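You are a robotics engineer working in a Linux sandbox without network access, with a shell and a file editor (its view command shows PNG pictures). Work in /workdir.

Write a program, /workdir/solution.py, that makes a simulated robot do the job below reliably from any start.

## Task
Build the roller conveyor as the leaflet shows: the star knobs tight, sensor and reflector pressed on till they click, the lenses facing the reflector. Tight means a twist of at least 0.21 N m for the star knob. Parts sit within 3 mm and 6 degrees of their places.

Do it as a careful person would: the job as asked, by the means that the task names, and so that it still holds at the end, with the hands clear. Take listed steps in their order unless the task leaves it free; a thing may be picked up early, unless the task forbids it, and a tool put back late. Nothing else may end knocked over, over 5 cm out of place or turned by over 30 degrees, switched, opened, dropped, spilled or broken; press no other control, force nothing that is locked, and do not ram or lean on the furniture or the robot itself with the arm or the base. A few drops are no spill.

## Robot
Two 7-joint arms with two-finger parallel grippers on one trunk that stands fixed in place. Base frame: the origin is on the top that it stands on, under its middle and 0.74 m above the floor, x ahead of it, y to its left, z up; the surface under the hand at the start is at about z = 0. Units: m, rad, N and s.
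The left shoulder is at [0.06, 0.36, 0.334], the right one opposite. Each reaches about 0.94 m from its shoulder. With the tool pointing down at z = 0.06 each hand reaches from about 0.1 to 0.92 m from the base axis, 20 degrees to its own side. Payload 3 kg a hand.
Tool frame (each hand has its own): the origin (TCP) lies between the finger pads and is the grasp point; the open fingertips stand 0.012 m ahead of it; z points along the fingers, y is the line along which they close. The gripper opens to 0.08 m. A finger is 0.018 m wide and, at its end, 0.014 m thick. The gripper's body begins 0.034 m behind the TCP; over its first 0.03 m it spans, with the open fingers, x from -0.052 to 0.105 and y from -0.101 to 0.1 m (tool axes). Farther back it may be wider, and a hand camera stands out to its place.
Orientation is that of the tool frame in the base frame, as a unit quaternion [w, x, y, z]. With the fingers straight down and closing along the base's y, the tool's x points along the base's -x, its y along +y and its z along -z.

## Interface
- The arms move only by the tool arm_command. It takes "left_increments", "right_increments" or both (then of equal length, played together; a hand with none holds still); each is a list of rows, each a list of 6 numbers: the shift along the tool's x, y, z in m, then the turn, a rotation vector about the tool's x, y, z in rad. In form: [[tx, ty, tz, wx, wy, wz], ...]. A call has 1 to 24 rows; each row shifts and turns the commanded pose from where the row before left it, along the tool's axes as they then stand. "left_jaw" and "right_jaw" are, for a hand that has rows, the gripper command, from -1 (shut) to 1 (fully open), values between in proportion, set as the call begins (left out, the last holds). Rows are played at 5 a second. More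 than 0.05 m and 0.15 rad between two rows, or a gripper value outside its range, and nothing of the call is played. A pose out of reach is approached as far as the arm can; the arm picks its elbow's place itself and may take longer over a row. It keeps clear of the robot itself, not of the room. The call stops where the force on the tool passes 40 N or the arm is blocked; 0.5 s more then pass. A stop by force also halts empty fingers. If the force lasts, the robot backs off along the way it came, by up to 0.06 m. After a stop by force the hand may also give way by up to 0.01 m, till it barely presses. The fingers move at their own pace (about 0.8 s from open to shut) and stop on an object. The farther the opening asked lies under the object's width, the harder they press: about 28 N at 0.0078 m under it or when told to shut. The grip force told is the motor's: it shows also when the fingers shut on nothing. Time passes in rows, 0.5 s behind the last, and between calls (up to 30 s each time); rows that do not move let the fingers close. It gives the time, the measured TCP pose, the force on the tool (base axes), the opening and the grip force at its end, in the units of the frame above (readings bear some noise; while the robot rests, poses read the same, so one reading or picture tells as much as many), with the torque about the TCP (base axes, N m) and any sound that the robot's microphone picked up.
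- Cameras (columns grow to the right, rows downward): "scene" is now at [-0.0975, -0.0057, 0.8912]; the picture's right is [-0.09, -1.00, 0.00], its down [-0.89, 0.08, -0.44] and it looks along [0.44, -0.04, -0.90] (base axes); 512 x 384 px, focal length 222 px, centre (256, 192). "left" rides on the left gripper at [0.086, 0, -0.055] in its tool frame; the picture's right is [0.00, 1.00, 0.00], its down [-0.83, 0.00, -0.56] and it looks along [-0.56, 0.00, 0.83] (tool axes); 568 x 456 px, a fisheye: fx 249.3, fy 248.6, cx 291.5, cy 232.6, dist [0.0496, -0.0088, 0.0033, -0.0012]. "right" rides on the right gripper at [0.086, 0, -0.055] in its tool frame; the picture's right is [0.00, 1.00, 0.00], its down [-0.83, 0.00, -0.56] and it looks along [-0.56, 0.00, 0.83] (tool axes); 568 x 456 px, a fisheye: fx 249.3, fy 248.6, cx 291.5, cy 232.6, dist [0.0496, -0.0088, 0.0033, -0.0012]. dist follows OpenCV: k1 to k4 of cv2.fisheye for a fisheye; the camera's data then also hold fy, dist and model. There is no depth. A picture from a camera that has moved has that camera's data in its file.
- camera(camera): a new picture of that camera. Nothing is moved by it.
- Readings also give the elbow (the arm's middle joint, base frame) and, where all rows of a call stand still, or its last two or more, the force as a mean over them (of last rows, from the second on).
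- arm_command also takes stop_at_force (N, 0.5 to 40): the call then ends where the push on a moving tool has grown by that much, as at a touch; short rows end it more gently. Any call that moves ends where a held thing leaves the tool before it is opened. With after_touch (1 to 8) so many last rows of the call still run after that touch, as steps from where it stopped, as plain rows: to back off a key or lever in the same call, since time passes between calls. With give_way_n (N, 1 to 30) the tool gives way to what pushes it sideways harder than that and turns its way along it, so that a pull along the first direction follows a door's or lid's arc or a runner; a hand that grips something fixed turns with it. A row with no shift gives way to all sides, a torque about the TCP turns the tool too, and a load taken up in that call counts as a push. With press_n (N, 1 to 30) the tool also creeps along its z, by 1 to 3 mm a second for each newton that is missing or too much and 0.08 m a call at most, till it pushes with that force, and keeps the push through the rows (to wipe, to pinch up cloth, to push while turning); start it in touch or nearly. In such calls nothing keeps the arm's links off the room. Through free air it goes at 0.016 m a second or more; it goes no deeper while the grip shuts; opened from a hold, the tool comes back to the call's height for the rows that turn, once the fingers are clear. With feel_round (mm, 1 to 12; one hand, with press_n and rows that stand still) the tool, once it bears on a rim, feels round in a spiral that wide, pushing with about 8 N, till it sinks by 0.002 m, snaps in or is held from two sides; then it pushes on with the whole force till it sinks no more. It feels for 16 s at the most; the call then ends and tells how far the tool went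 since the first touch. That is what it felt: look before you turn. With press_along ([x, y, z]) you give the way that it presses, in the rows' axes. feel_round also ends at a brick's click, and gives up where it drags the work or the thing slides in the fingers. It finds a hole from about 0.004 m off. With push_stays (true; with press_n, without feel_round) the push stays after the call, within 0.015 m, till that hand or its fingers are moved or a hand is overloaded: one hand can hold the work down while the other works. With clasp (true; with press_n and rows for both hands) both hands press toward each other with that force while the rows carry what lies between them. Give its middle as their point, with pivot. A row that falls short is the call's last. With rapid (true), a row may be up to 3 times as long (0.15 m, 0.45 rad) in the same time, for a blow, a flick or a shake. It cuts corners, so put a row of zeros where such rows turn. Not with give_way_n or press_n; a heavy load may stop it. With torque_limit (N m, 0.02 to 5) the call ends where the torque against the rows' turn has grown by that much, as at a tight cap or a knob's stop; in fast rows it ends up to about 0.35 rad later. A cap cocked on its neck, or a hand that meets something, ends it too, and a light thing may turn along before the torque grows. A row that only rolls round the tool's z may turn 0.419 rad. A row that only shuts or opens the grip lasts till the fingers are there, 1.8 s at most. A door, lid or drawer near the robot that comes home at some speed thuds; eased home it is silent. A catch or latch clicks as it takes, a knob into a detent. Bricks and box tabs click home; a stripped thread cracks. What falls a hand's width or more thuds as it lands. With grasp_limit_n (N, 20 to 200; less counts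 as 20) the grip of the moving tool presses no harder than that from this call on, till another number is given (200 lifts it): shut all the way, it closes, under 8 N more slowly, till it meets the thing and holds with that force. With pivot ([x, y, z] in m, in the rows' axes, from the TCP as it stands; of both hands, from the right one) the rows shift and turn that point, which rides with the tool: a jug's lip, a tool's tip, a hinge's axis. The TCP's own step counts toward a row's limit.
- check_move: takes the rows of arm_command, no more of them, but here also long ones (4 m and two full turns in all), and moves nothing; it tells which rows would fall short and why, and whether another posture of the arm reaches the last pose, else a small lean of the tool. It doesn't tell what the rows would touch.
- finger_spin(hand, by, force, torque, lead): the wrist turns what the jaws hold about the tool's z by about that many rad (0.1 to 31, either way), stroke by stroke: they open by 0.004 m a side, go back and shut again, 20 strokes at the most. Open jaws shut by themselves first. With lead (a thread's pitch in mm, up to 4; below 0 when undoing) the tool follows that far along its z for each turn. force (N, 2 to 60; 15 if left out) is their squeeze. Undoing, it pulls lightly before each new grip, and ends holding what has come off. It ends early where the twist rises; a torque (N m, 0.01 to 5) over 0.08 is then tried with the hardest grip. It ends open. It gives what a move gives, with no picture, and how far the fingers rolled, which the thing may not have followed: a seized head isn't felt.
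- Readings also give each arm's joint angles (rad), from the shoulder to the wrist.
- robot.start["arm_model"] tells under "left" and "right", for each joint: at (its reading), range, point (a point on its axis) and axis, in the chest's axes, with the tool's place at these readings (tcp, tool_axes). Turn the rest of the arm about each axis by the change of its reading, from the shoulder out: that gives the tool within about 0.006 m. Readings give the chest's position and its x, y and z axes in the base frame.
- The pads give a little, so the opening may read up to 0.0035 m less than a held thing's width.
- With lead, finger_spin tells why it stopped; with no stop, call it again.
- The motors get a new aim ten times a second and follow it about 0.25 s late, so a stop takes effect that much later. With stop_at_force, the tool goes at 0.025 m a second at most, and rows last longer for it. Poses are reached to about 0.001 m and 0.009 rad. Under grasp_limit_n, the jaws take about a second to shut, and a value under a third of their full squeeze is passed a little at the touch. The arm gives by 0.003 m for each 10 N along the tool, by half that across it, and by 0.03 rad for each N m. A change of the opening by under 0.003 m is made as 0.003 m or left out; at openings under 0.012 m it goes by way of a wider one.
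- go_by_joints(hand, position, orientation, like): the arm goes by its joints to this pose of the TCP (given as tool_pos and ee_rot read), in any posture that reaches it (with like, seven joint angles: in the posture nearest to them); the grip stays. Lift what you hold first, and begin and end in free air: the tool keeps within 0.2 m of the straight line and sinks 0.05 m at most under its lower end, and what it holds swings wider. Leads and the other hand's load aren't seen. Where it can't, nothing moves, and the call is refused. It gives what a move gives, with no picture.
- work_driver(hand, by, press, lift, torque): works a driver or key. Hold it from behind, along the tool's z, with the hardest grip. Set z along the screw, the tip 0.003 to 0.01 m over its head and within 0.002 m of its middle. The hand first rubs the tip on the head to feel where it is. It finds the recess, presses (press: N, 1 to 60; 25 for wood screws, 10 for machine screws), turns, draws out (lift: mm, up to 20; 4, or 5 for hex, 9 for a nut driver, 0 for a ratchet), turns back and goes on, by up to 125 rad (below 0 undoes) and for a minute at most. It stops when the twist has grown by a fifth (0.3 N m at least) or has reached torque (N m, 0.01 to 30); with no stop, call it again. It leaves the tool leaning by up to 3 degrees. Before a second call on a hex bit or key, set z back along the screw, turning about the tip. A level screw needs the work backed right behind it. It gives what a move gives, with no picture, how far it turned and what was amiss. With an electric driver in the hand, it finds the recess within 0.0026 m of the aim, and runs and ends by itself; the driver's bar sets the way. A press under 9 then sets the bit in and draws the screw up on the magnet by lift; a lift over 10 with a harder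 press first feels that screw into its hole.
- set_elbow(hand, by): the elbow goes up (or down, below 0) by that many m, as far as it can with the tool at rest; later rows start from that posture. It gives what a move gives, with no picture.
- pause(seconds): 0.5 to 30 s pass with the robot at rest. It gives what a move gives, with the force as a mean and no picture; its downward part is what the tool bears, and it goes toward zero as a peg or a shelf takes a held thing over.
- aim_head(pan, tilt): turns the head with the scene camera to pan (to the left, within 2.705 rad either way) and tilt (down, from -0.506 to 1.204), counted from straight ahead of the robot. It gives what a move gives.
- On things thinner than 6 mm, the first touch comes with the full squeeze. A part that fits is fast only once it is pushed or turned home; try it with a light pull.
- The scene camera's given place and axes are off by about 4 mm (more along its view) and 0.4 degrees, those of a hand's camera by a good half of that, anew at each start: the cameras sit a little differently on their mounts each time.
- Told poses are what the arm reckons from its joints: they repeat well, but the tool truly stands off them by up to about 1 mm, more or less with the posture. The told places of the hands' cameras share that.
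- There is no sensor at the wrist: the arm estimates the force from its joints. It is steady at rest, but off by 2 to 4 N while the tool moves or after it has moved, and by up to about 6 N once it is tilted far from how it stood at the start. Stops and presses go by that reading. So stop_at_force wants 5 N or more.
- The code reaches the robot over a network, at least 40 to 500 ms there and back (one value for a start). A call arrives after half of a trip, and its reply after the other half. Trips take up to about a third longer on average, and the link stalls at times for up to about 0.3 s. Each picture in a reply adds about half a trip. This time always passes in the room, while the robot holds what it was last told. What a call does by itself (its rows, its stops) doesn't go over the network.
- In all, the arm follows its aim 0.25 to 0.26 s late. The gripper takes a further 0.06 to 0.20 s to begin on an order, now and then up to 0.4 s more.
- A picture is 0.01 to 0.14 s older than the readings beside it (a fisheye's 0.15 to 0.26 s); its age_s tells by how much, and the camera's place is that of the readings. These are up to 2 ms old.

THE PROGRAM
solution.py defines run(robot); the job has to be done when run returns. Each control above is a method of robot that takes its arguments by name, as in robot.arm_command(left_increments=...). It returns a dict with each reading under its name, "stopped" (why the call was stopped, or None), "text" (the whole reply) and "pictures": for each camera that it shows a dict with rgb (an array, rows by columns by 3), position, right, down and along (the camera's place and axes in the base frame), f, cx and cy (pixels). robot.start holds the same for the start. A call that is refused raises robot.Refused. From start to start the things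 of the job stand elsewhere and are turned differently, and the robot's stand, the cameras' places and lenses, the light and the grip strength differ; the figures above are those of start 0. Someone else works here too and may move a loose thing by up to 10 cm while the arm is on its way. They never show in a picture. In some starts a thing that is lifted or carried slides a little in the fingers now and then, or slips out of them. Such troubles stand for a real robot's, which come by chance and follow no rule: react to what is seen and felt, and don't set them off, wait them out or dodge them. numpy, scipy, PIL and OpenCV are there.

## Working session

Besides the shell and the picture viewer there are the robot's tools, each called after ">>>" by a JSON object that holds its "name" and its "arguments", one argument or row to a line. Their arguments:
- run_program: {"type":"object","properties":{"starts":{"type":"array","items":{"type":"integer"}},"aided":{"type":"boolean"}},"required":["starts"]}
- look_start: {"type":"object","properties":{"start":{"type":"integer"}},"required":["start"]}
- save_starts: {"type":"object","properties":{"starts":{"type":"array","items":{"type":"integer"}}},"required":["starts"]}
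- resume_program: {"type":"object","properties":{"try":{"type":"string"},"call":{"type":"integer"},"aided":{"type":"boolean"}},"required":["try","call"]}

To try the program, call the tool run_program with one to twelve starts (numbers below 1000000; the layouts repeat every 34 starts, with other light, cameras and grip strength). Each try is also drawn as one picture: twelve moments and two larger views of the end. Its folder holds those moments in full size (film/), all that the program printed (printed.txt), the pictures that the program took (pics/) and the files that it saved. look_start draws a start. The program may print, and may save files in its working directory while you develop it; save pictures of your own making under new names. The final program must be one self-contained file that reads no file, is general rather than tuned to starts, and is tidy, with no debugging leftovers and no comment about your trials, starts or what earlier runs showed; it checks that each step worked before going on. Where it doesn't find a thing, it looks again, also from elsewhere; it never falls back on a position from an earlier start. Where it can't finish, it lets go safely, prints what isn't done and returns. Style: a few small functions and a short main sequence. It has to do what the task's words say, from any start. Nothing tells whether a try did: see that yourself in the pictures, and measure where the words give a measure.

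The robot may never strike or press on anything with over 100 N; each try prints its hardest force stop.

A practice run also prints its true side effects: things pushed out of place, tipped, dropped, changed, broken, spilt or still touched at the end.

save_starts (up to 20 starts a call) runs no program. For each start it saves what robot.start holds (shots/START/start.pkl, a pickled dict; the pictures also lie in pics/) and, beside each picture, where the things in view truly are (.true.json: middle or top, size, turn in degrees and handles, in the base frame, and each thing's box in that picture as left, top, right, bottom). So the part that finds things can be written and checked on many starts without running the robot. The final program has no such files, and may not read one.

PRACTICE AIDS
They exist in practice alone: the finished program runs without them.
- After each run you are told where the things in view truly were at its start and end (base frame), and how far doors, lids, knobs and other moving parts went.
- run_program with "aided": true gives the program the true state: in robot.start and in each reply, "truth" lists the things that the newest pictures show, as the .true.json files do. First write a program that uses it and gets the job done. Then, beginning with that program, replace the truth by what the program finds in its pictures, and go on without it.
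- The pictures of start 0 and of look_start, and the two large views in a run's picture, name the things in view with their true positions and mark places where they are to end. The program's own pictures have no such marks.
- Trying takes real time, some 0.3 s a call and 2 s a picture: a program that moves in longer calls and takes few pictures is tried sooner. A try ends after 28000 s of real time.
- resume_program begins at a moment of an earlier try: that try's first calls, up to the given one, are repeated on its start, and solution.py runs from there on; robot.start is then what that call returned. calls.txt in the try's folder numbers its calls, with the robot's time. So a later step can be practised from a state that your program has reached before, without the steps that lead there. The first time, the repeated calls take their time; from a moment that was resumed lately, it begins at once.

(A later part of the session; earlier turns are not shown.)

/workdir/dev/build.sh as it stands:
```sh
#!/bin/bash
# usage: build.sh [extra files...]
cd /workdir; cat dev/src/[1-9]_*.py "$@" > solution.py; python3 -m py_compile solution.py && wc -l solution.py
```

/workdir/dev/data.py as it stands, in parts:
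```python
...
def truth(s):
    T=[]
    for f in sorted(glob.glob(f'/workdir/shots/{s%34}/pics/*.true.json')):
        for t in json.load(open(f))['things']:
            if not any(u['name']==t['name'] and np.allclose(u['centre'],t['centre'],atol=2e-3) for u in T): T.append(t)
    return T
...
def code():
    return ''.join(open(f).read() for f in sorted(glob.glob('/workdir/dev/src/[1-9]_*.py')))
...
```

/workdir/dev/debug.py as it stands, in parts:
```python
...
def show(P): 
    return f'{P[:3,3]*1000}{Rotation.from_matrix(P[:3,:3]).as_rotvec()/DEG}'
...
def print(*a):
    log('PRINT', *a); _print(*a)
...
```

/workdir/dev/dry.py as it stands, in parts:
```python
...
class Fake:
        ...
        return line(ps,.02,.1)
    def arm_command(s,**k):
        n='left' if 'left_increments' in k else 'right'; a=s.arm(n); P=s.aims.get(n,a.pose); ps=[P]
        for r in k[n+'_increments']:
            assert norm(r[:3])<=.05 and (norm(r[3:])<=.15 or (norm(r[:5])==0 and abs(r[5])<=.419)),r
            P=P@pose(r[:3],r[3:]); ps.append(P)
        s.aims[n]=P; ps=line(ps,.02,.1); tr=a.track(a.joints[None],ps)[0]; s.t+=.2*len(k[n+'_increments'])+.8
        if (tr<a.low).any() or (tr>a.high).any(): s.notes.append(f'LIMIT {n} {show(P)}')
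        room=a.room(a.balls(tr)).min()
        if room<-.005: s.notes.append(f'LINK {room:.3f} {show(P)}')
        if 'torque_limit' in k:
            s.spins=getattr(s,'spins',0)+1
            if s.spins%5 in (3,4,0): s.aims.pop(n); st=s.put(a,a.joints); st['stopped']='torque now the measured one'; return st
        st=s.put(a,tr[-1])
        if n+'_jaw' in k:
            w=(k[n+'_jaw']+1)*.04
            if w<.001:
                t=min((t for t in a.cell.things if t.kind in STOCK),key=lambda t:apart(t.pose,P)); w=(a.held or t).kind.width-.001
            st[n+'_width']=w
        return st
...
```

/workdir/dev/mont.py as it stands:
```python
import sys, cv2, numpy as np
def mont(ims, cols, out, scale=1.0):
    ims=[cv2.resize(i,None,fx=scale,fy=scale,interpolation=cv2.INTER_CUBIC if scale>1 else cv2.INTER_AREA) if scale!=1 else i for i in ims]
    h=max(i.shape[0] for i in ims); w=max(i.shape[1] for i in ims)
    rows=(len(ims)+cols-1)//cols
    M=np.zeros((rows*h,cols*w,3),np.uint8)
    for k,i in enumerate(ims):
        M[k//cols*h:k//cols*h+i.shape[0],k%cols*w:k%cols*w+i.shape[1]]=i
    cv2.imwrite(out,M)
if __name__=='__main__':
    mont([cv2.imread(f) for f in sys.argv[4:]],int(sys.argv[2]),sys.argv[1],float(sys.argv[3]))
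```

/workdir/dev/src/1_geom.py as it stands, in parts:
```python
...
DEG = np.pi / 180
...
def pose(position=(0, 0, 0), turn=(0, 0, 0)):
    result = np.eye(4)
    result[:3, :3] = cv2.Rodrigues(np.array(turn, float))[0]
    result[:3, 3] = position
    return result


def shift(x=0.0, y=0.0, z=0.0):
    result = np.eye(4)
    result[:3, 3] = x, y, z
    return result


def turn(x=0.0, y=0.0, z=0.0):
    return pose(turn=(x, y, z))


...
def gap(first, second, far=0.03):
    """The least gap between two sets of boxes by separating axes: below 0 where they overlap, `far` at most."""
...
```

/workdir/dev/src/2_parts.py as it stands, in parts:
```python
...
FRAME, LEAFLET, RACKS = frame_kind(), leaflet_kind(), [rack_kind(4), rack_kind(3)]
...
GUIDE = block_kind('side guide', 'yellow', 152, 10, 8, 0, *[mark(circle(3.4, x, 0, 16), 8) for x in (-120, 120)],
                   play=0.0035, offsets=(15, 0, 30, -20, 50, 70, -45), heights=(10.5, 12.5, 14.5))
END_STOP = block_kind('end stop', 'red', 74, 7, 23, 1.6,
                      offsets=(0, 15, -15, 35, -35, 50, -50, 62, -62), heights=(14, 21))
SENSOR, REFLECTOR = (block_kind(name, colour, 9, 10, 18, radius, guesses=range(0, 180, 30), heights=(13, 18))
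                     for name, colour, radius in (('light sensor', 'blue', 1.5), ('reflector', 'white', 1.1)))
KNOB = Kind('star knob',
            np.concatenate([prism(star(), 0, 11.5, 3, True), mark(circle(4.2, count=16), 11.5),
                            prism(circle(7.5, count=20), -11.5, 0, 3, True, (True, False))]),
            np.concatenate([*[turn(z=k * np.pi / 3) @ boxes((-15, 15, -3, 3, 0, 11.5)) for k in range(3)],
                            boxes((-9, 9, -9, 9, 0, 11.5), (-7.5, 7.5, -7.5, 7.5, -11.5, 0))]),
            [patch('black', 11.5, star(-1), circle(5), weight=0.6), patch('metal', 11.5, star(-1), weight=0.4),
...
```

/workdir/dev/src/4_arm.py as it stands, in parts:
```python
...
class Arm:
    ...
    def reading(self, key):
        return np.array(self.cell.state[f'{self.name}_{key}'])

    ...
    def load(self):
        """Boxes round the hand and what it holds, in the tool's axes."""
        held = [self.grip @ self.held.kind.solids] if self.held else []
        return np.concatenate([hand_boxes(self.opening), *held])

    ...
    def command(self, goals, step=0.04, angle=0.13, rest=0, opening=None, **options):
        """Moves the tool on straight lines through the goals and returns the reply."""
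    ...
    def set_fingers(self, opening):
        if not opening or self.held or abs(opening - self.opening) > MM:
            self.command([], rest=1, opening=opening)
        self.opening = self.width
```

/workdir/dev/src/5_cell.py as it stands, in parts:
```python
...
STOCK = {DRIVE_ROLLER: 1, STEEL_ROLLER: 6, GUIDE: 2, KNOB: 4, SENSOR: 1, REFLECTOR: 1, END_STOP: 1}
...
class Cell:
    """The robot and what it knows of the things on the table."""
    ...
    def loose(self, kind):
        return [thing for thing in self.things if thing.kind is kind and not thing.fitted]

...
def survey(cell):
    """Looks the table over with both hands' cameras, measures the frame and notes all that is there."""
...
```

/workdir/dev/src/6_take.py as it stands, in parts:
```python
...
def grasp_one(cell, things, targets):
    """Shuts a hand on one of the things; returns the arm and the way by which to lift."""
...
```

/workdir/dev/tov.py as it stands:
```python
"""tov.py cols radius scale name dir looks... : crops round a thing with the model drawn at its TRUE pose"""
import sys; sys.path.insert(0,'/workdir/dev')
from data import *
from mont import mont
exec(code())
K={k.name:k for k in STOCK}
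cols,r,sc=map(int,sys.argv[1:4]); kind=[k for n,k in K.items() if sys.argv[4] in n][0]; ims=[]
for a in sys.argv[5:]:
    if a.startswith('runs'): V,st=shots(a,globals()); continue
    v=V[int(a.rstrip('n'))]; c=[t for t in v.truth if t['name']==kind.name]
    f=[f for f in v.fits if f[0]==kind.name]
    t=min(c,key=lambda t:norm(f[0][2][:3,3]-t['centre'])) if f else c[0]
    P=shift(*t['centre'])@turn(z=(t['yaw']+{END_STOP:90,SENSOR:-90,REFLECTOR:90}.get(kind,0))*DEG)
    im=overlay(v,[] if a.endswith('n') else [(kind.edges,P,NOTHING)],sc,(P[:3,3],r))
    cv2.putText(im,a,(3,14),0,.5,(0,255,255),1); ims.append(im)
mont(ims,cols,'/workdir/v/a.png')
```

>>> {"name": "run_program", "arguments": {
  "starts": [34,35,36,37,38,40,42,43,45,46],
  "aided": true
}}

```text
start 34: the program ran to its end; ended at 1801 s after 803 calls; force stops 6, the hardest at 46 N; side effects: none; picture: runs/026_start34/film.png
truly, at the start (base frame, m): drive roller middle [0.452, 0.284, 0.02], turned -62.0 degrees; steel roller middle [0.412, 0.262, 0.02], turned -62.0 degrees; steel roller middle [0.493, 0.306, 0.02], turned -62.0 degrees; steel roller middle [0.533, 0.328, 0.02], turned -62.0 degrees; steel roller middle [0.435, -0.38, 0.02], turned -90.0 degrees; steel roller middle [0.481, -0.38, 0.02], turned -90.0 degrees; steel roller middle [0.527, -0.38, 0.02], turned -90.0 degrees; side guide middle [0.165, 0.005, 0.008], turned -86.0 degrees; side guide middle [0.237, -0.037, 0.008], turned -83.0 degrees; end stop middle [0.207, -0.309, 0.023], turned 12.0 degrees; star knob middle [0.314, 0.236, 0.012], turned -71.0 degrees; star knob middle [0.33, -0.26, 0.011], turned -60.0 degrees; star knob middle [0.315, 0.162, 0.012], turned -60.0 degrees; star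 knob middle [0.282, -0.39, 0.012], turned -113.0 degrees; light sensor middle [0.332, -0.354, 0.018], turned -112.0 degrees; reflector middle [0.176, 0.26, 0.018], turned -100.0 degrees
truly, at the end (base frame, m): drive roller middle [0.408, 0.113, 0.052], turned 180.0 degrees; steel roller middle [0.408, 0.065, 0.052], turned 180.0 degrees; steel roller middle [0.407, 0.017, 0.052], turned 0.0 degrees; steel roller middle [0.408, -0.031, 0.052], turned 0.0 degrees; steel roller middle [0.408, -0.079, 0.052], turned 0.0 degrees; steel roller middle [0.407, -0.175, 0.052], turned 0.0 degrees; steel roller middle [0.408, -0.127, 0.052], turned 0.0 degrees; side guide middle [0.332, -0.031, 0.068], turned 90.0 degrees; side guide middle [0.484, -0.03, 0.068], turned 90.0 degrees; end stop middle [0.207, -0.309, 0.023], turned 12.0 degrees; star knob middle [0.483, 0.089, 0.087], turned -151.0 degrees; star knob middle [0.324, -0.26, 0.012], turned -70.0 degrees; star knob middle [0.394, 0.088, 0.059], turned -153.0 degrees; star knob middle [0.331, 0.089, 0.087], turned 44.0 degrees; light sensor middle [0.332, -0.354, 0.018], turned -112.0 degrees; reflector middle [0.176, 0.26, 0.018], turned -100.0 degrees
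star knob 2: the star knob has left its stud
star knob 2: no arm finds a way to the star knob
star knob 3: the left hand was held up: stopped in row 4 (left hand): the held thing left the tool; the commanded pose is now the measured one
star knob 3: the left hand was held up: stopped in row 4 (left hand): the held thing left the tool; the commanded pose is now the measured one
star knob 3: the left hand was held up: stopped in row 4 (left hand): the held thing left the tool; the commanded pose is now the measured one
star knob 3: the right hand was held up: stopped in row 2 (right hand): the force on the tool passed its limit at 46 N (the readings are from after the stop); the commanded pose is now the measured one
star knob 3: the left hand was held up: stopped in row 3 (left hand): the force on the tool passed its limit at 45 N (the readings are from after the stop); the commanded pose is now the measured one
Stopped: gave up on the star knob 3. Not done: star knob 3, star knob 4, light sensor, reflector, end stop.

start 35: the program ran to its end; ended at 1445 s after 777 calls; force stops 0; side effects: none; picture: runs/026_start35/film.png
truly, at the start (base frame, m): drive roller middle [0.429, 0.39, 0.02], turned -81.0 degrees; steel roller middle [0.384, 0.383, 0.02], turned -81.0 degrees; steel roller middle [0.475, 0.397, 0.02], turned -81.0 degrees; steel roller middle [0.52, 0.405, 0.02], turned -81.0 degrees; steel roller middle [0.345, -0.266, 0.02], turned -96.0 degrees; steel roller middle [0.39, -0.27, 0.02], turned -96.0 degrees; steel roller middle [0.436, -0.275, 0.02], turned -96.0 degrees; side guide middle [0.198, 0.117, 0.008], turned -85.0 degrees; side guide middle [0.265, 0.042, 0.008], turned -91.0 degrees; end stop middle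 [0.12, -0.177, 0.023], turned -15.0 degrees; star knob middle [0.234, 0.355, 0.012], turned -80.0 degrees; star knob middle [0.212, -0.1, 0.012], turned -79.0 degrees; star knob middle [0.349, 0.266, 0.012], turned -100.0 degrees; star knob middle [0.224, -0.162, 0.012], turned -56.0 degrees; light sensor middle [0.192, -0.267, 0.018], turned -126.0 degrees; reflector middle [0.306, 0.388, 0.018], turned -80.0 degrees
truly, at the end (base frame, m): drive roller middle [0.407, 0.213, 0.052], turned 0.0 degrees; steel roller middle [0.408, 0.165, 0.052], turned 0.0 degrees; steel roller middle [0.408, 0.117, 0.052], turned 180.0 degrees; steel roller middle [0.408, 0.069, 0.052], turned -180.0 degrees; steel roller middle [0.407, -0.075, 0.052], turned -180.0 degrees; steel roller middle [0.407, -0.027, 0.052], turned 0.0 degrees; steel roller middle [0.408, 0.021, 0.052], turned -180.0 degrees; side guide middle [0.483, 0.07, 0.068], turned -90.0 degrees; side guide middle [0.331, 0.068, 0.068], turned -90.0 degrees; end stop middle [0.407, -0.136, 0.059], turned -90.0 degrees; star knob middle [0.331, -0.051, 0.087], turned -163.0 degrees; star knob middle [0.483, 0.189, 0.087], turned 17.0 degrees; star knob middle [0.483, -0.051, 0.087], turned 110.0 degrees; star knob middle [0.331, 0.189, 0.087], turned -113.0 degrees; light sensor middle [0.483, -0.103, 0.078], turned -90.0 degrees; reflector middle [0.331, -0.103, 0.078], turned -90.0 degrees
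steel roller 3: the left hand was held up: stopped in row 4 (left hand): the held thing left the tool; the commanded pose is now the measured one
end stop: the left hand was held up: stopped in row 4 (left hand): the held thing left the tool; the commanded pose is now the measured one

start 36: the program ran to its end; ended at 1444 s after 742 calls; force stops 0; side effects: none; picture: runs/026_start36/film.png
truly, at the start (base frame, m): drive roller middle [0.395, 0.389, 0.02], turned -84.0 degrees; steel roller middle [0.349, 0.384, 0.02], turned -84.0 degrees; steel roller middle [0.441, 0.394, 0.02], turned -84.0 degrees; steel roller middle [0.486, 0.399, 0.02], turned -84.0 degrees; steel roller middle [0.464, -0.316, 0.02], turned -66.0 degrees; steel roller middle [0.506, -0.298, 0.02], turned -66.0 degrees; steel roller middle [0.548, -0.279, 0.02], turned -66.0 degrees; side guide middle [0.205, 0.085, 0.008], turned -87.0 degrees; side guide middle [0.26, 0.077, 0.008], turned -89.0 degrees; end stop middle [0.187, -0.199, 0.023], turned 18.0 degrees; star knob middle [0.178, 0.308, 0.012], turned -120.0 degrees; star knob middle [0.388, -0.153, 0.012], turned -98.0 degrees; star knob middle [0.321, 0.257, 0.012], turned -102.0 degrees; star knob middle [0.279, -0.24, 0.012], turned -109.0 degrees; light sensor middle [0.364, -0.216, 0.018], turned -78.0 degrees; reflector middle [0.258, 0.359, 0.018], turned -69.0 degrees
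truly, at the end (base frame, m): drive roller middle [0.408, 0.213, 0.052], turned 0.0 degrees; steel roller middle [0.408, 0.165, 0.052], turned 180.0 degrees; steel roller middle [0.408, -0.027, 0.052], turned 0.0 degrees; steel roller middle [0.408, -0.075, 0.052], turned -180.0 degrees; steel roller middle [0.407, 0.021, 0.052], turned 180.0 degrees; steel roller middle [0.408, 0.069, 0.052], turned 0.0 degrees; steel roller middle [0.408, 0.117, 0.052], turned 0.0 degrees; side guide middle [0.484, 0.07, 0.068], turned -90.0 degrees; side guide middle [0.331, 0.068, 0.068], turned -90.0 degrees; end stop middle [0.407, -0.135, 0.059], turned 90.0 degrees; star knob middle [0.483, -0.051, 0.087], turned 28.0 degrees; star knob middle [0.483, 0.189, 0.087], turned 142.0 degrees; star knob middle [0.331, -0.051, 0.087], turned -102.0 degrees; star knob middle [0.331, 0.189, 0.087], turned -38.0 degrees; light sensor middle [0.483, -0.103, 0.078], turned -90.0 degrees; reflector middle [0.331, -0.103, 0.078], turned -90.0 degrees

start 37: the program ran to its end; ended at 1306 s after 688 calls; force stops 0; side effects: none; picture: runs/026_start37/film.png
truly, at the start (base frame, m): drive roller middle [0.521, 0.396, 0.02], turned -119.0 degrees; steel roller middle [0.481, 0.418, 0.02], turned -119.0 degrees; steel roller middle [0.562, 0.374, 0.02], turned -119.0 degrees; steel roller middle [0.602, 0.352, 0.02], turned -119.0 degrees; steel roller middle [0.353, -0.228, 0.02], turned -89.0 degrees; steel roller middle [0.399, -0.227, 0.02], turned -89.0 degrees; steel roller middle [0.445, -0.225, 0.02], turned -89.0 degrees; side guide middle [0.189, 0.027, 0.008], turned -93.0 degrees; side guide middle [0.266, 0.026, 0.008], turned -84.0 degrees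; end stop middle [0.102, -0.165, 0.023], turned 23.0 degrees; star knob middle [0.195, 0.333, 0.012], turned -87.0 degrees; star knob middle [0.247, -0.164, 0.012], turned -90.0 degrees; star knob middle [0.3, 0.289, 0.012], turned -86.0 degrees; star knob middle [0.286, -0.225, 0.012], turned -91.0 degrees; light sensor middle [0.243, -0.219, 0.018], turned -65.0 degrees; reflector middle [0.354, 0.434, 0.018], turned -114.0 degrees
truly, at the end (base frame, m): drive roller middle [0.408, 0.213, 0.052], turned 0.0 degrees; steel roller middle [0.408, 0.165, 0.052], turned 0.0 degrees; steel roller middle [0.408, 0.117, 0.052], turned 180.0 degrees; steel roller middle [0.408, 0.069, 0.052], turned 0.0 degrees; steel roller middle [0.408, 0.021, 0.052], turned -180.0 degrees; steel roller middle [0.408, -0.027, 0.052], turned 180.0 degrees; steel roller middle [0.408, -0.075, 0.052], turned 180.0 degrees; side guide middle [0.483, 0.069, 0.068], turned 90.0 degrees; side guide middle [0.331, 0.069, 0.068], turned 90.0 degrees; end stop middle [0.408, -0.135, 0.059], turned -90.0 degrees; star knob middle [0.331, -0.051, 0.087], turned -57.0 degrees; star knob middle [0.483, 0.189, 0.087], turned -157.0 degrees; star knob middle [0.483, -0.051, 0.087], turned 21.0 degrees; star knob middle [0.331, 0.189, 0.087], turned -37.0 degrees; light sensor middle [0.483, -0.103, 0.078], turned -90.0 degrees; reflector middle [0.331, -0.103, 0.078], turned -90.0 degrees
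star knob 2: the star knob is no longer where it was

start 38: the program ran to its end; ended at 1087 s after 681 calls; force stops 0; side effects: none; picture: runs/026_start38/film.png
truly, at the start (base frame, m): drive roller middle [0.417, 0.39, 0.02], turned -63.0 degrees; steel roller middle [0.376, 0.369, 0.02], turned -63.0 degrees; steel roller middle [0.458, 0.411, 0.02], turned -63.0 degrees; steel roller middle [0.499, 0.432, 0.02], turned -63.0 degrees; steel roller middle [0.414, -0.287, 0.02], turned -72.0 degrees; steel roller middle [0.457, -0.272, 0.02], turned -72.0 degrees; steel roller middle [0.501, -0.257, 0.02], turned -72.0 degrees; side guide middle [0.184, 0.117, 0.008], turned -87.0 degrees; side guide middle [0.234, 0.079, 0.008], turned -88.0 degrees; end stop middle [0.173, -0.221, 0.023], turned -34.0 degrees; star knob middle [0.22, 0.352, 0.012], turned -98.0 degrees; star knob middle [0.263, -0.162, 0.012], turned -91.0 degrees; star knob middle [0.401, 0.137, 0.012], turned -100.0 degrees; star knob middle [0.209, -0.12, 0.012], turned -119.0 degrees; light sensor middle [0.323, -0.337, 0.018], turned -95.0 degrees; reflector middle [0.234, 0.305, 0.018], turned -123.0 degrees
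truly, at the end (base frame, m): drive roller middle [0.407, 0.213, 0.052], turned 0.0 degrees; steel roller middle [0.407, 0.165, 0.052], turned 0.0 degrees; steel roller middle [0.407, 0.117, 0.052], turned -180.0 degrees; steel roller middle [0.407, 0.069, 0.052], turned 180.0 degrees; steel roller middle [0.408, -0.075, 0.052], turned 0.0 degrees; steel roller middle [0.408, -0.027, 0.052], turned -180.0 degrees; steel roller middle [0.408, 0.021, 0.052], turned 0.0 degrees; side guide middle [0.484, 0.068, 0.068], turned -90.0 degrees; side guide middle [0.331, 0.069, 0.068], turned 90.0 degrees; end stop middle [0.408, -0.135, 0.059], turned 90.0 degrees; star knob middle [0.331, -0.051, 0.087], turned 64.0 degrees; star knob middle [0.483, -0.051, 0.087], turned -173.0 degrees; star knob middle [0.483, 0.189, 0.087], turned -154.0 degrees; star knob middle [0.331, 0.189, 0.087], turned 78.0 degrees; light sensor middle [0.483, -0.103, 0.078], turned -90.0 degrees; reflector middle [0.331, -0.103, 0.078], turned -90.0 degrees

start 40: the program ran to its end; ended at 1095 s after 637 calls; force stops 0; side effects: none; picture: runs/026_start40/film.png
truly, at the start (base frame, m): drive roller middle [0.415, 0.436, 0.02], turned -90.0 degrees; steel roller middle [0.369, 0.436, 0.02], turned -90.0 degrees; steel roller middle [0.461, 0.436, 0.02], turned -90.0 degrees; steel roller middle [0.507, 0.435, 0.02], turned -90.0 degrees; steel roller middle [0.401, -0.141, 0.02], turned -113.0 degrees; steel roller middle [0.443, -0.159, 0.02], turned -113.0 degrees; steel roller middle [0.485, -0.177, 0.02], turned -113.0 degrees; side guide middle [0.2, 0.229, 0.008], turned -87.0 degrees; side guide middle [0.261, 0.156, 0.008], turned -96.0 degrees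; end stop middle [0.147, -0.008, 0.023], turned -3.0 degrees; star knob middle [0.266, 0.427, 0.012], turned -117.0 degrees; star knob middle [0.26, -0.048, 0.012], turned -79.0 degrees; star knob middle [0.307, 0.351, 0.012], turned -86.0 degrees; star knob middle [0.251, -0.13, 0.012], turned -76.0 degrees; light sensor middle [0.181, -0.135, 0.018], turned -127.0 degrees; reflector middle [0.231, 0.512, 0.018], turned -60.0 degrees
truly, at the end (base frame, m): drive roller middle [0.407, 0.313, 0.052], turned -180.0 degrees; steel roller middle [0.407, 0.265, 0.052], turned 0.0 degrees; steel roller middle [0.407, 0.169, 0.052], turned -180.0 degrees; steel roller middle [0.408, 0.217, 0.052], turned 0.0 degrees; steel roller middle [0.407, 0.121, 0.052], turned -180.0 degrees; steel roller middle [0.407, 0.073, 0.052], turned 180.0 degrees; steel roller middle [0.408, 0.025, 0.052], turned -180.0 degrees; side guide middle [0.483, 0.168, 0.068], turned -90.0 degrees; side guide middle [0.33, 0.169, 0.068], turned -90.0 degrees; end stop middle [0.407, -0.035, 0.059], turned -90.0 degrees; star knob middle [0.483, 0.049, 0.087], turned 23.0 degrees; star knob middle [0.483, 0.289, 0.087], turned -163.0 degrees; star knob middle [0.331, 0.049, 0.087], turned 86.0 degrees; star knob middle [0.331, 0.289, 0.087], turned 23.0 degrees; light sensor middle [0.483, -0.003, 0.078], turned -90.0 degrees; reflector middle [0.331, -0.003, 0.078], turned -90.0 degrees

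start 42: the program ran to its end; ended at 1380 s after 672 calls; force stops 0; side effects: none; picture: runs/026_start42/film.png
truly, at the start (base frame, m): drive roller middle [0.514, 0.39, 0.02], turned -105.0 degrees; steel roller middle [0.469, 0.401, 0.02], turned -105.0 degrees; steel roller middle [0.558, 0.378, 0.02], turned -105.0 degrees; steel roller middle [0.603, 0.366, 0.02], turned -105.0 degrees; steel roller middle [0.483, -0.258, 0.02], turned -120.0 degrees; steel roller middle [0.523, -0.281, 0.02], turned -120.0 degrees; steel roller middle [0.563, -0.304, 0.02], turned -120.0 degrees; side guide middle [0.191, 0.095, 0.008], turned -77.0 degrees; side guide middle [0.261, 0.047, 0.008], turned -90.0 degrees; end stop middle [0.212, -0.228, 0.023], turned -3.0 degrees; star knob middle [0.346, 0.339, 0.012], turned -113.0 degrees; star knob middle [0.307, -0.153, 0.012], turned -88.0 degrees; star knob middle [0.273, 0.263, 0.012], turned -90.0 degrees; star knob middle [0.395, -0.197, 0.012], turned -94.0 degrees; light sensor middle [0.397, -0.347, 0.018], turned -116.0 degrees; reflector middle [0.287, 0.433, 0.018], turned -63.0 degrees
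truly, at the end (base frame, m): drive roller middle [0.407, 0.213, 0.052], turned 0.0 degrees; steel roller middle [0.407, 0.165, 0.052], turned -180.0 degrees; steel roller middle [0.408, 0.117, 0.052], turned -180.0 degrees; steel roller middle [0.407, 0.069, 0.052], turned 180.0 degrees; steel roller middle [0.408, -0.026, 0.052], turned -180.0 degrees; steel roller middle [0.408, -0.075, 0.052], turned 180.0 degrees; steel roller middle [0.408, 0.021, 0.052], turned -180.0 degrees; side guide middle [0.483, 0.07, 0.068], turned -90.0 degrees; side guide middle [0.332, 0.07, 0.068], turned 90.0 degrees; end stop middle [0.408, -0.135, 0.059], turned 90.0 degrees; star knob middle [0.483, 0.189, 0.087], turned 151.0 degrees; star knob middle [0.331, -0.051, 0.087], turned -151.0 degrees; star knob middle [0.483, -0.051, 0.087], turned 125.0 degrees; star knob middle [0.331, 0.189, 0.087], turned 144.0 degrees; light sensor middle [0.483, -0.103, 0.078], turned -90.0 degrees; reflector middle [0.331, -0.103, 0.078], turned -90.0 degrees
steel roller 1: the steel roller is no longer where it was
near side guide: the side guide is no longer where it was

start 43: the program ran to its end; ended at 1101 s after 718 calls; force stops 0; side effects: none; picture: runs/026_start43/film.png
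truly, at the start (base frame, m): drive roller middle [0.424, 0.298, 0.02], turned -77.0 degrees; steel roller middle [0.379, 0.288, 0.02], turned -77.0 degrees; steel roller middle [0.469, 0.308, 0.02], turned -77.0 degrees; steel roller middle [0.514, 0.318, 0.02], turned -77.0 degrees; steel roller middle [0.349, -0.324, 0.02], turned -89.0 degrees; steel roller middle [0.395, -0.323, 0.02], turned -89.0 degrees; steel roller middle [0.441, -0.322, 0.02], turned -89.0 degrees; side guide middle [0.208, -0.064, 0.008], turned -93.0 degrees; side guide middle [0.286, -0.03, 0.008], turned -94.0 degrees; end stop middle [0.153, -0.226, 0.023], turned 3.0 degrees; star knob middle [0.217, 0.131, 0.012], turned -118.0 degrees; star knob middle [0.274, -0.225, 0.012], turned -56.0 degrees; star knob middle [0.381, 0.039, 0.012], turned -97.0 degrees; star knob middle [0.226, -0.313, 0.012], turned -70.0 degrees; light sensor middle [0.279, -0.443, 0.018], turned -126.0 degrees; reflector middle [0.188, 0.271, 0.018], turned -120.0 degrees
truly, at the end (base frame, m): drive roller middle [0.407, 0.113, 0.052], turned 180.0 degrees; steel roller middle [0.407, 0.065, 0.052], turned 0.0 degrees; steel roller middle [0.408, 0.017, 0.052], turned 0.0 degrees; steel roller middle [0.408, -0.031, 0.052], turned 0.0 degrees; steel roller middle [0.408, -0.175, 0.052], turned 0.0 degrees; steel roller middle [0.408, -0.127, 0.052], turned 180.0 degrees; steel roller middle [0.407, -0.079, 0.052], turned -180.0 degrees; side guide middle [0.483, -0.032, 0.068], turned 90.0 degrees; side guide middle [0.33, -0.032, 0.068], turned -90.0 degrees; end stop middle [0.407, -0.235, 0.059], turned 90.0 degrees; star knob middle [0.331, 0.089, 0.087], turned -162.0 degrees; star knob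 middle [0.483, -0.151, 0.087], turned 75.0 degrees; star knob middle [0.483, 0.089, 0.087], turned -100.0 degrees; star knob middle [0.331, -0.151, 0.087], turned 75.0 degrees; light sensor middle [0.483, -0.203, 0.078], turned -90.0 degrees; reflector middle [0.331, -0.203, 0.078], turned -91.0 degrees

start 45: the program ran to its end; ended at 1412 s after 707 calls; force stops 0; side effects: none; picture: runs/026_start45/film.png
truly, at the start (base frame, m): drive roller middle [0.524, 0.474, 0.02], turned -82.0 degrees; steel roller middle [0.479, 0.468, 0.02], turned -82.0 degrees; steel roller middle [0.57, 0.481, 0.02], turned -82.0 degrees; steel roller middle [0.615, 0.488, 0.02], turned -82.0 degrees; steel roller middle [0.348, -0.157, 0.02], turned -80.0 degrees; steel roller middle [0.393, -0.149, 0.02], turned -80.0 degrees; steel roller middle [0.438, -0.141, 0.02], turned -80.0 degrees; side guide middle [0.167, 0.145, 0.008], turned -110.0 degrees; side guide middle [0.279, 0.169, 0.008], turned -90.0 degrees; end stop middle [0.188, -0.14, 0.023], turned 19.0 degrees; star knob middle [0.334, 0.384, 0.012], turned -90.0 degrees; star knob middle [0.257, -0.058, 0.012], turned -118.0 degrees; star knob middle [0.222, 0.356, 0.012], turned -69.0 degrees; star knob middle [0.277, -0.123, 0.012], turned -75.0 degrees; light sensor middle [0.288, -0.249, 0.018], turned -100.0 degrees; reflector middle [0.219, 0.492, 0.018], turned -65.0 degrees
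truly, at the end (base frame, m): drive roller middle [0.407, 0.313, 0.052], turned 0.0 degrees; steel roller middle [0.407, 0.265, 0.052], turned 0.0 degrees; steel roller middle [0.407, 0.217, 0.052], turned 0.0 degrees; steel roller middle [0.408, 0.169, 0.052], turned 0.0 degrees; steel roller middle [0.407, 0.025, 0.052], turned -180.0 degrees; steel roller middle [0.407, 0.074, 0.052], turned 0.0 degrees; steel roller middle [0.407, 0.122, 0.052], turned 0.0 degrees; side guide middle [0.483, 0.169, 0.068], turned 90.0 degrees; side guide middle [0.331, 0.168, 0.068], turned -90.0 degrees; end stop middle [0.407, -0.035, 0.059], turned -90.0 degrees; star knob middle [0.483, 0.049, 0.087], turned 120.0 degrees; star knob middle [0.483, 0.289, 0.087], turned 24.0 degrees; star knob middle [0.331, 0.049, 0.087], turned 77.0 degrees; star knob middle [0.331, 0.289, 0.087], turned 144.0 degrees; light sensor middle [0.483, -0.003, 0.078], turned -90.0 degrees; reflector middle [0.331, -0.003, 0.078], turned -90.0 degrees
drive roller: the drive roller does not sit in its place

start 46: the program ran to its end; ended at 1309 s after 746 calls; force stops 0; side effects: none; picture: runs/026_start46/film.png
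truly, at the start (base frame, m): drive roller middle [0.409, 0.238, 0.02], turned -76.0 degrees; steel roller middle [0.364, 0.226, 0.02], turned -76.0 degrees; steel roller middle [0.454, 0.249, 0.02], turned -76.0 degrees; steel roller middle [0.498, 0.261, 0.02], turned -76.0 degrees; steel roller middle [0.482, -0.39, 0.02], turned -98.0 degrees; steel roller middle [0.528, -0.396, 0.02], turned -98.0 degrees; steel roller middle [0.573, -0.403, 0.02], turned -98.0 degrees; side guide middle [0.177, -0.031, 0.008], turned -77.0 degrees; side guide middle [0.248, -0.028, 0.008], turned -90.0 degrees; end stop middle [0.21, -0.308, 0.023], turned -18.0 degrees; star knob middle [0.266, 0.254, 0.012], turned -106.0 degrees; star knob middle [0.305, -0.267, 0.012], turned -64.0 degrees; star knob middle [0.241, 0.173, 0.012], turned -118.0 degrees; star knob middle [0.314, -0.328, 0.012], turned -92.0 degrees; light sensor middle [0.398, -0.294, 0.018], turned -112.0 degrees; reflector middle [0.172, 0.207, 0.018], turned -124.0 degrees
truly, at the end (base frame, m): drive roller middle [0.408, 0.113, 0.052], turned 0.0 degrees; steel roller middle [0.408, 0.065, 0.052], turned 0.0 degrees; steel roller middle [0.407, 0.017, 0.052], turned 180.0 degrees; steel roller middle [0.407, -0.031, 0.052], turned 180.0 degrees; steel roller middle [0.407, -0.175, 0.052], turned 0.0 degrees; steel roller middle [0.407, -0.127, 0.052], turned 180.0 degrees; steel roller middle [0.408, -0.079, 0.052], turned 0.0 degrees; side guide middle [0.483, -0.032, 0.068], turned 90.0 degrees; side guide middle [0.331, -0.031, 0.068], turned -90.0 degrees; end stop middle [0.407, -0.235, 0.059], turned 90.0 degrees; star knob middle [0.331, 0.089, 0.087], turned -155.0 degrees; star knob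 middle [0.331, -0.151, 0.087], turned -101.0 degrees; star knob middle [0.483, 0.089, 0.087], turned 80.0 degrees; star knob middle [0.483, -0.151, 0.087], turned -155.0 degrees; light sensor middle [0.483, -0.203, 0.078], turned -90.0 degrees; reflector middle [0.331, -0.203, 0.078], turned -90.0 degrees
steel roller 3: the left hand was held up: stopped in row 4 (left hand): the held thing left the tool; the commanded pose is now the measured one
steel roller 3: the left hand was held up: stopped in row 3 (left hand): the held thing left the tool; the commanded pose is now the measured one
end stop: the left hand was held up: stopped in row 4 (left hand): the held thing left the tool; the commanded pose is now the measured one
```

```bash
cd /workdir; grep -n "STEP star knob 2" -A200 runs/026_start34/log.txt | grep -v " find \|look \|check " | head -48 | cut -c1-200 | sed 's/arm_command/ac/; s/; the commanded.*//'
```

```text
441:[ 597.3 #334] STEP star knob 2
442-[ 623.6 #336] ac left 3 {} [483.1  89.6 199.9] F [-0.7  2.8 -1.8] T -0.05 w 0.0365  
443-[ 630.0 #337] go_by_joints left 0 {} [333.9 114.7 200.4] F [-0.2  1.1  0.2] T 0.2 w 0.0365  {'like': array([ 1.84, -0.76, -1.24,  2.72, -0.81,  0.94, -2.89]), 'off': 0.03}
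444-[ 632.3 #339] ac left 5 {} [315.  163.5  85.5] F [-0.5 -0.4  0.3] T 0.18 w 0.0365  
446-[ 632.3 #340]    fit star knob [72] [ 0.86 -0.42 -0.06][-0.05  0.03 -0.33] 0.74 ERR [ 1.5  0.6 -0.6] yaw -0.0 tilt 0.1/0
447-[ 634.2 #341] ac left 2 {} [315.8 163.6  47.3] F [-1.4  1.4 -0.7] T 0.32 w 0.0365  
449-[ 634.2 #342]    fit star knob [72] [-0.01 -0.01 -0.06][-0.05  0.02 -0.03] 0.74 ERR [ 1.5  0.6 -0.6] yaw -0.0 tilt 0.1/0
450-[ 636.8 #343] ac left 2 {'stop_at_force': 12} [315.2 163.9  25. ] F [-2.3  1.8  0.3] T 0.2 w 0.0365  
451-[ 638.1 #344] ac left 1 {'left_jaw': -1.0} [315.1 164.1  25.2] F [-1.8  1.8 -0.1] T 0.2 w 0.0276  
452-[ 639.8 #345] ac left 4 {} [315.7 164.2  75.5] F [-2.3  1.7 -1.3] T 0.31 w 0.0276  
454-[ 639.8 #346]    fit star knob [74] [-0.11 -0.03 -0.  ][-0.   -0.    0.07] 0.32 ERR [ 1.1  1.1 -0.4] yaw 0.1 tilt 4.9/1
455-[ 639.8 #346]    fit star knob [74] [ 0.1  -0.13  0.28][-0.58 -2.25  0.15] 0.38 ERR [ 1.3  1.  -0.2] yaw 0.1 tilt 2.8/1
456-[ 643.2 #348] ac left 5 {} [334.7 114.7 200.4] F [-1.2  2.2 -1.6] T 0.04 w 0.0276  
457-[ 649.6 #349] go_by_joints left 0 {} [345.   62.3 199.8] F [ 0.5  2.6 -0.6] T 0.08 w 0.0276  {'like': array([ 1.57, -0.26, -0.8 ,  2.66, -0.29,  0.68,  1.02]), 'off': 0.03}
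458-[ 651.5 #351] ac left 3 {} [330.9  89.2 128.3] F [-0.8  0.7 -1.3] T 0.16 w 0.0276  
460-[ 651.5 #352]    fit star knob [75] [ 0.28 -0.21  0.  ][-0.   -0.    0.03] 0.37 ERR [-0.4  1.2 -0.7] yaw 0.2 tilt 0.1/4
461-[ 651.5 #352]    fit star knob [75] [ 0.36 -0.4  -0.05][-0.45 -3.17  0.23] 0.40 ERR [-0.4  1.  -0.7] yaw 0.4 tilt 3.3/4
462-[ 651.5 #352]    fit frame [75] [1.01 0.69 0.18][0.25 0.3  0.18] 0.67 
463-[ 653.6 #353] ac left 2 {'stop_at_force': 10} [331.2  90.2 118.2] F [-1.   1.3 -0.4] T 0.04 w 0.0276  
465-[ 653.6 #354]    fit star knob [76] [-0.1  -0.12  0.  ][-0.   -0.    0.01] 0.37 ERR [-0.5  1.2 -0.8] yaw 0.2 tilt 0.6/4
466-[ 653.6 #354]    fit star knob [76] [ 0.07 -0.34  0.01][-0.3  -1.85  0.02] 0.40 ERR [-0.4  1.  -0.8] yaw 0.2 tilt 1.3/4
467-[ 653.6 #354]    fit frame [76] [1.01 0.41 0.31][0.24 0.24 0.22] 0.66 
468-[ 656.7 #355] ac left 10 {'stop_at_force': 8} [331.4  89.2 109.7] F [-0.7  1.2  0.2] T -0.04 w 0.0276 stopped in row 8 (left hand): the force on the tool changed by as much as was asked 
469-[ 658.0 #356] ac left 1 {'left_jaw': 0.0} [331.4  89.3 109.7] F [-0.5  1.6 -0.3] T -0.04 w 0.0396  
470-[ 659.9 #357] ac left 5 {} [331.   89.4 105.9] F [-0.8  0.5 -0.1] T 0.07 w 0.0396  
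471-[ 661.2 #358] ac left 1 {'left_jaw': -1.0} [331.   89.5 105.8] F [-1.   0.6 -0.4] T 0.08 w 0.0278  
472-[ 665.0 #359] ac left 12 {'press_n': 6, 'torque_limit': 0.38} [330.9  89.1 105.7] F [-2.4  4.2  6.3] T 0.08 w 0.0278  
473-[ 666.7 #360] ac left 1 {'left_jaw': 0.0} [331.2  89.  105.8] F [-0.4  2.6 -0.5] T 0.04 w 0.0398  
474-[ 670.2 #361] ac left 13 {} [331.3  89.4 102. ] F [-0.8  0.8 -1.4] T 0.14 w 0.0398  
475-[ 671.7 #362] ac left 1 {'left_jaw': -1.0} [331.2  89.5 102. ] F [-1.   1.2 -1.2] T 0.15 w 0.0  
476-[ 671.7 #362] PRINT star knob 2: the star knob has left its stud
477-[ 673.0 #363] ac left 1 {'left_jaw': -0.8} [331.2  89.5 101.9] F [-0.9  1.2 -1.1] T 0.16 w 0.0079  
478-[ 674.3 #364] ac left 2 {} [331.1  89.6 150.4] F [-0.6  0.9 -1.5] T -0.13 w 0.0079  
479-[ 676.5 #366] ac left 3 {} [359.9  35.7 200.5] F [-1.8  1.8 -1.7] T 0.13 w 0.0079  
480-[ 679.8 #367] go_by_joints left 0 {} [439.6 290.3 280. ] F [-2.5  0.4  1. ] T 0.1 w 0.0079  {'like': array([ 1.09, -0.3 , -0.89,  2.37, -0.13,  1.36,  0.31]), 'off': 0.06}
481-[ 681.5 #369] ac left 2 {} [439.6 290.  280. ] F [-2.5  0.4  1. ] T 0.1 w 0.0079  
483-[ 685.9 #372] ac left 13 {} [479.8 -30.7 240.6] F [-1.1  0.1  0.3] T 0.17 w 0.0079  
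485-[ 691.4 #374] go_by_joints left 0 {} [361.  719.4 380.6] F [-0.3  2.6 -0.6] T 0.08 w 0.0079  {'like': array([-0.42, -0.3 , -0.41,  2.24, -0.13,  1.18, -0.07]), 'off': 0.01}
486-[ 693.1 #376] ac left 2 {} [360.9 719.4 380.6] F [-0.3  2.5 -0.6] T 0.08 w 0.0079  
487-[ 697.4 #378] ac right 15 {} [ 440.7 -350.2  279.7] F [ 2.1 -1.2  2.4] T -0.08 w 0.0274  
489-[ 701.6 #381] ac right 12 {} [480.7 -29.2 239.2] F [ 1.3 -1.9  2.3] T 0.2 w 0.0274  
491-[ 705.7 #384] ac right 11 {} [496.8 -57.  369.7] F [ 0.  -0.1  0.9] T 0.2 w 0.0274  
500:[ 705.7 #385] STEP star knob 2
501-[ 724.9 #387] ac right 15 {} [310.6 103.7 141.6] F [ 2.3 -1.1  1.6] T 0.2 w 0.0274  
503-[ 729.4 #390] ac right 13 {} [311.3  74.8 141.2] F [-0.1 -1.1  1.9] T 0.25 w 0.0274  
505-[ 729.4 #391]    fit star knob [82, 83] [ 0.79 -0.95  7.79][-3.34 -4.09 35.41] 0.26 ERR [-48.7  33.6  41.3] yaw 8.6 tilt 5.3/111
506-[ 759.5 #393] ac right 4 {} [379.5  -0.8 199.7] F [ 0.3 -1.6  2.6] T 0.11 w 0.0274  
507-[ 762.7 #394] go_by_joints right 0 {} [ 361.3 -719.3  379.8] F [ 0.4 -1.3  1.2] T 0.05 w 0.0274  {'like': array([-0.7 , -0.28, -0.16,  2.24, -0.05,  1.17, -0.14]), 'off': 0.02}
```

```bash
cd /workdir && awk '/STEP star knob 3/{n++} n>=1' runs/026_start34/log.txt | grep -B12 -E "PRINT" | grep -E "arm_command|PRINT|fit star|go_by" | sed 's/arm_command/ac/; s/; the commanded.*//; s/stopped in row//; s/the force on the tool//' | cut -c1-170 | awk 'NR<=22 || NR>=38' | head -46
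```

```text
[1323.3 #611] go_by_joints right 0 {} [ 359.7 -719.8  379.9] F [1.3 1.  0.8] T 0.17 w 0.0365  {'like': array([-0.43, -0.3 , -0.41,  2.24, -0.13,  1.18, -0.07]), 'off': 0.
[1324.9 #613] ac right 2 {} [ 359.8 -719.7  380. ] F [1.5 0.8 0.9] T 0.18 w 0.0365  
[1331.2 #615] ac left 24 {} [ 332.5 -184.1  380.6] F [-1.5  2.9 -0.5] T -0.08 w 0.0365  
[1335.1 #616] ac left 11 {} [ 329.3 -261.5   88.6] F [-0.4  2.8  0.6] T 0.04 w 0.0365  
[1337.1 #618] ac left 3 {} [ 329.2 -261.    46.9] F [-1.5  3.3 -0.8] T 0.29 w 0.0365  
[1339.3 #620] ac left 2 {'stop_at_force': 12} [ 329.3 -260.6   28.8] F [0.4 2.3 0.9] T 0.27 w 0.0365  
[1341.0 #621] ac left 1 {'left_jaw': -1.0} [ 329.3 -260.1   29.1] F [-1.2  5.6  2. ] T 0.23 w 0.0276  
[1342.4 #622] ac left 4 {} [ 315.5 -274.7   78.6] F [ 0.   1.3 -2.1] T 0.1 w 0.0  4 (left hand): the held thing left the tool
[1342.4 #622] PRINT star knob 3: the left hand was held up:  4 (left hand): the held thing left the tool
[1419.6 #653] ac left 1 {'left_jaw': -0.09999999999999987} [361.2 720.  379.7] F [-0.6  1.4 -1.6] T -0.06 w 0.036  
[1423.9 #654] go_by_joints left 0 {} [380.1  -0.3 200.6] F [ 0.8  2.7 -0.4] T 0.16 w 0.036  {'like': array([ 1.53,  0.05, -0.7 ,  2.38,  0.08,  0.81,  1.84]), 'off': 0.01
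[1427.1 #656] ac left 9 {} [ 329.4 -260.7   88.4] F [-1.   1.7 -0.9] T 0.21 w 0.036  
[1427.1 #657]    fit star knob [106] [ 2.14 -0.4  -0.09][ 0.03  0.02 -0.84] 0.53 ERR [ 1.8 -0.1 -0.6] yaw 1.4 tilt 0.0/4
[1429.2 #658] ac left 3 {} [ 330.5 -258.8   47.3] F [-0.9  1.8  0.6] T 0.0 w 0.036  
[1429.2 #659]    fit star knob [107] [ 0.33 -0.2  -0.  ][-0.11 -0.    0.22] 0.40 ERR [ 2.1 -0.3 -0.5] yaw 1.6 tilt 0.1/4
[1429.2 #659]    fit star knob [106, 107] [-0.43  0.1   0.28][-0.02  0.04  0.02] 0.45 ERR [ 1.7 -0.2 -0.2] yaw 1.6 tilt 0.0/4
[1431.5 #660] ac left 2 {'stop_at_force': 12} [ 330.5 -259.4   28.6] F [-0.7  1.2  0.5] T 0.42 w 0.036  
[1433.4 #661] ac left 1 {'left_jaw': -1.0} [ 329.3 -259.4   29. ] F [-4.6  3.3 -0.2] T 0.47 w 0.0278  
[1434.8 #662] ac left 4 {} [ 316.2 -272.8   77.3] F [ 0.8  0.4 -0.2] T 0.01 w 0.0  4 (left hand): the held thing left the tool
[1434.8 #662] PRINT star knob 3: the left hand was held up:  4 (left hand): the held thing left the tool
[1492.0 #689]    fit star knob [113, 114] [ 0.3  -0.97 12.84][-1.82  0.59 43.1 ] 0.40 ERR [185.7 -29.4  91.3] yaw -14.8 tilt 1.9/5
[1513.6 #691] ac right 23 {} [ 359.1 -719.8  379.9] F [ 1.9 -1.   2.2] T 0.0 w 0.0365  
[1654.7 #741] ac right 2 {'stop_at_force': 12} [ 329.1 -259.9   31.6] F [ 2.  -2.5  2.3] T 0.29 w 0.0365  
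[1658.4 #742] ac right 1 {'right_jaw': -1.0} [ 331.1 -260.2   33.3] F [ 4.7 -1.6  7.2] T 0.02 w 0.0247  
[1660.1 #743] ac right 4 {} [ 331.  -267.1   37.7] F [ 1.2 -3.1  0.4] T -0.05 w 0.0  2 (right hand):  passed its limit at 46 N (the readings are from after the stop)
[1660.1 #743] PRINT star knob 3: the right hand was held up:  2 (right hand):  passed its limit at 46 N (the readings are from after the stop)
[1776.4 #788] go_by_joints right 0 {} [ 360.1 -719.7  380. ] F [ 2.4 -1.8  0.3] T 0.08 w 0.036  {'like': array([-0.43, -0.3 , -0.41,  2.24, -0.13,  1.18, -0.07]), 'off': 
[1778.1 #790] ac right 2 {} [ 359.7 -720.1  380.1] F [ 2.4 -1.4  0.5] T 0.04 w 0.036  
[1779.6 #791] ac left 1 {'left_jaw': -0.09999999999999987} [360.4 720.  380.2] F [ 0.2  2.6 -0.9] T 0.14 w 0.036  
[1786.6 #793] ac left 24 {} [ 327.1 -180.9  381.1] F [-0.5  3.4 -2.9] T 0.13 w 0.036  
[1790.4 #794] ac left 11 {} [ 324.3 -260.    93. ] F [-1.4  3.  -0.4] T 0.21 w 0.036  
[1792.5 #796] ac left 3 {} [ 324.4 -260.    48.8] F [-1.1  0.2 -0.8] T 0.25 w 0.036  
[1794.6 #798] ac left 2 {'stop_at_force': 12} [ 324.1 -260.4   32.4] F [-0.4  0.3  1. ] T 0.27 w 0.036  
[1795.9 #799] ac left 1 {'left_jaw': -1.0} [ 324.1 -259.9   32.3] F [-2.4  1.6  0.8] T 0.19 w 0.0271  
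[1797.2 #800] ac left 4 {} [ 320.4 -262.4   40. ] F [-0.8 -5.2  0.6] T 0.32 w 0.0  3 (left hand):  passed its limit at 45 N (the readings are from after the stop)
[1797.2 #800] PRINT star knob 3: the left hand was held up:  3 (left hand):  passed its limit at 45 N (the readings are from after the stop)
[1798.5 #801] ac left 3 {} [ 319.2 -261.3   43.8] F [-0.5  1.3 -1.5] T 0.28 w 0.0  2 (left hand):  passed its limit at 40 N (the readings are from after the stop)
[1798.5 #801] PRINT Stopped: gave up on the star knob 3. Not done: star knob 3, star knob 4, light sensor, reflector, end stop.
```

```bash
cd /workdir && python3 dev/tov.py 3 70 3 knob runs/026_start34 106n 107n 106 && grep -h '"star knob"' shots/*/pics/*.true.json | head -0; python3 - <<'E'
import sys; sys.path.insert(0,'/workdir/dev')
from data import *
exec(code())
LEAF=pickle.load(open('dev/leaf.pkl','rb'))
for s in range(34):
    Fy=round((LEAF[s][0][1,3]-.043)/.1)*.1+.043; F=shift(.407,Fy,.06)
    for t in truth(s):
        if t['name'] in('star knob','light sensor','reflector','end stop','side guide'):
            k=[k for k in STOCK if k.name==t['name']][0]
            P=shift(*t['centre'])@turn(z=(t['yaw']+{END_STOP:90,SENSOR:-90,REFLECTOR:90}.get(k,0))*DEG)
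            g=gap(P@k.solids,F@FRAME.solids)
            if g<.006 and k is not GUIDE: print(s,t['name'],np.round((np.array(t['centre'])-F[:3,3]*(1,1,0))*1000),t['yaw'],'tilt',t.get('tilt'),f'gap {g*1000:.1f}')
E
```

```text
0 star knob [ -77. -203.   11.] -60.0 tilt 3 gap -0.5
2 star knob [-86. 214.  12.] -102.0 tilt 0 gap 2.2
6 star knob [-100.  208.   12.] -86.0 tilt 0 gap 2.2
7 star knob [ -97. -208.   12.] -102.0 tilt 0 gap 3.9
8 star knob [-100. -196.   12.] -88.0 tilt 0 gap -1.3
12 star knob [-102. -210.   12.] -64.0 tilt 0 gap 4.6
20 star knob [-100. -208.   12.] -88.0 tilt 0 gap 2.1
23 star knob [-71. 216.  12.] -117.0 tilt 0 gap 4.8
30 star knob [-60. 216.  12.] -107.0 tilt 0 gap 5.1
```

View /workdir/v/a.png

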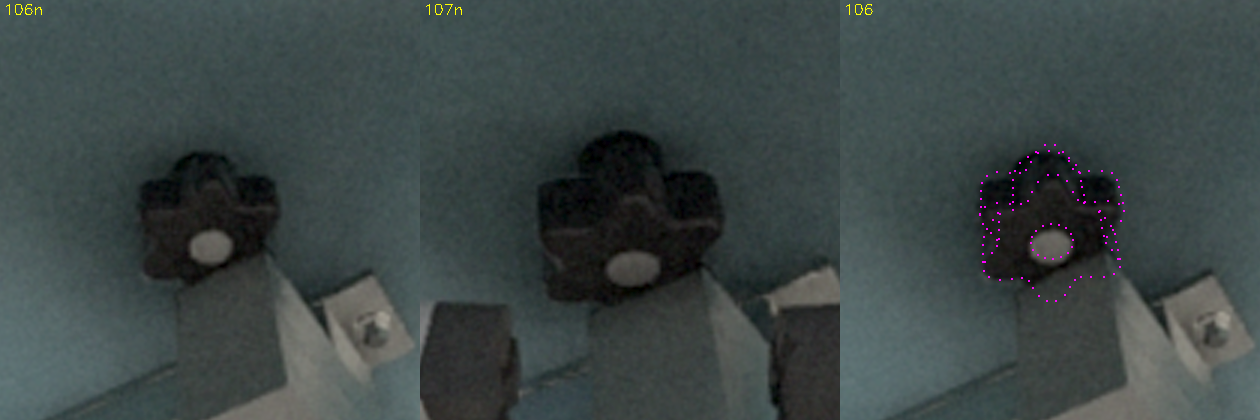

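```bash
cd /workdir; cat > /tmp/m.py <<'E'


def kt(arm):
    tr = arm.cell.state.get('truth')
    if isinstance(tr, dict): tr = tr.get('things', tr)
    c = [t for t in tr or [] if t['name'] == 'star knob' and norm(np.array(t['centre'][:2]) - arm.pose[:2, 3]) < .03]
    return (c[0]['centre'], c[0]['yaw'], c[0]['tilt']) if c else None
def rep(tag, arm):
    print(tag, np.round(arm.pose[:3, 3] * 1000, 1), 'F', arm.reading('force'), 'T', arm.reading('ft_torque')[2], 'w', arm.width, kt(arm))
def run(robot):
    cell = Cell(robot); survey(cell)
    knob = min(cell.loose(KNOB), key=lambda t: norm(t.pose[:2, 3] - (.33, -.26)))
    arm, lift = grasp_one(cell, [knob], [])
    print('grip', show(inv(arm.grip)), show(arm.pose), arm.reading('finger_force')); rep('start', arm)
    zero = arm.aim
    for k in (1, 2, 3):
        arm.command([shift(y=-.002 * k) @ zero], step=.001, rest=2); rep(f'pull {2*k}', arm)
    about = lambda a, d: shift(y=-d) @ shift(*knob.pose[:2, 3]) @ turn(z=a) @ shift(*-knob.pose[:2, 3]) @ zero
    for k in range(1, 7):
        arm.command([about(.2, .003 + .002 * k), about(-.2, .004 + .002 * k), about(0, .004 + .002 * k)], rest=2); rep(f'wiggle {k}', arm)
    arm.set_fingers(.04); rep('open', arm)
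E
dev/build.sh /tmp/m.py dev/debug.py
```

```text
1693 solution.py
```

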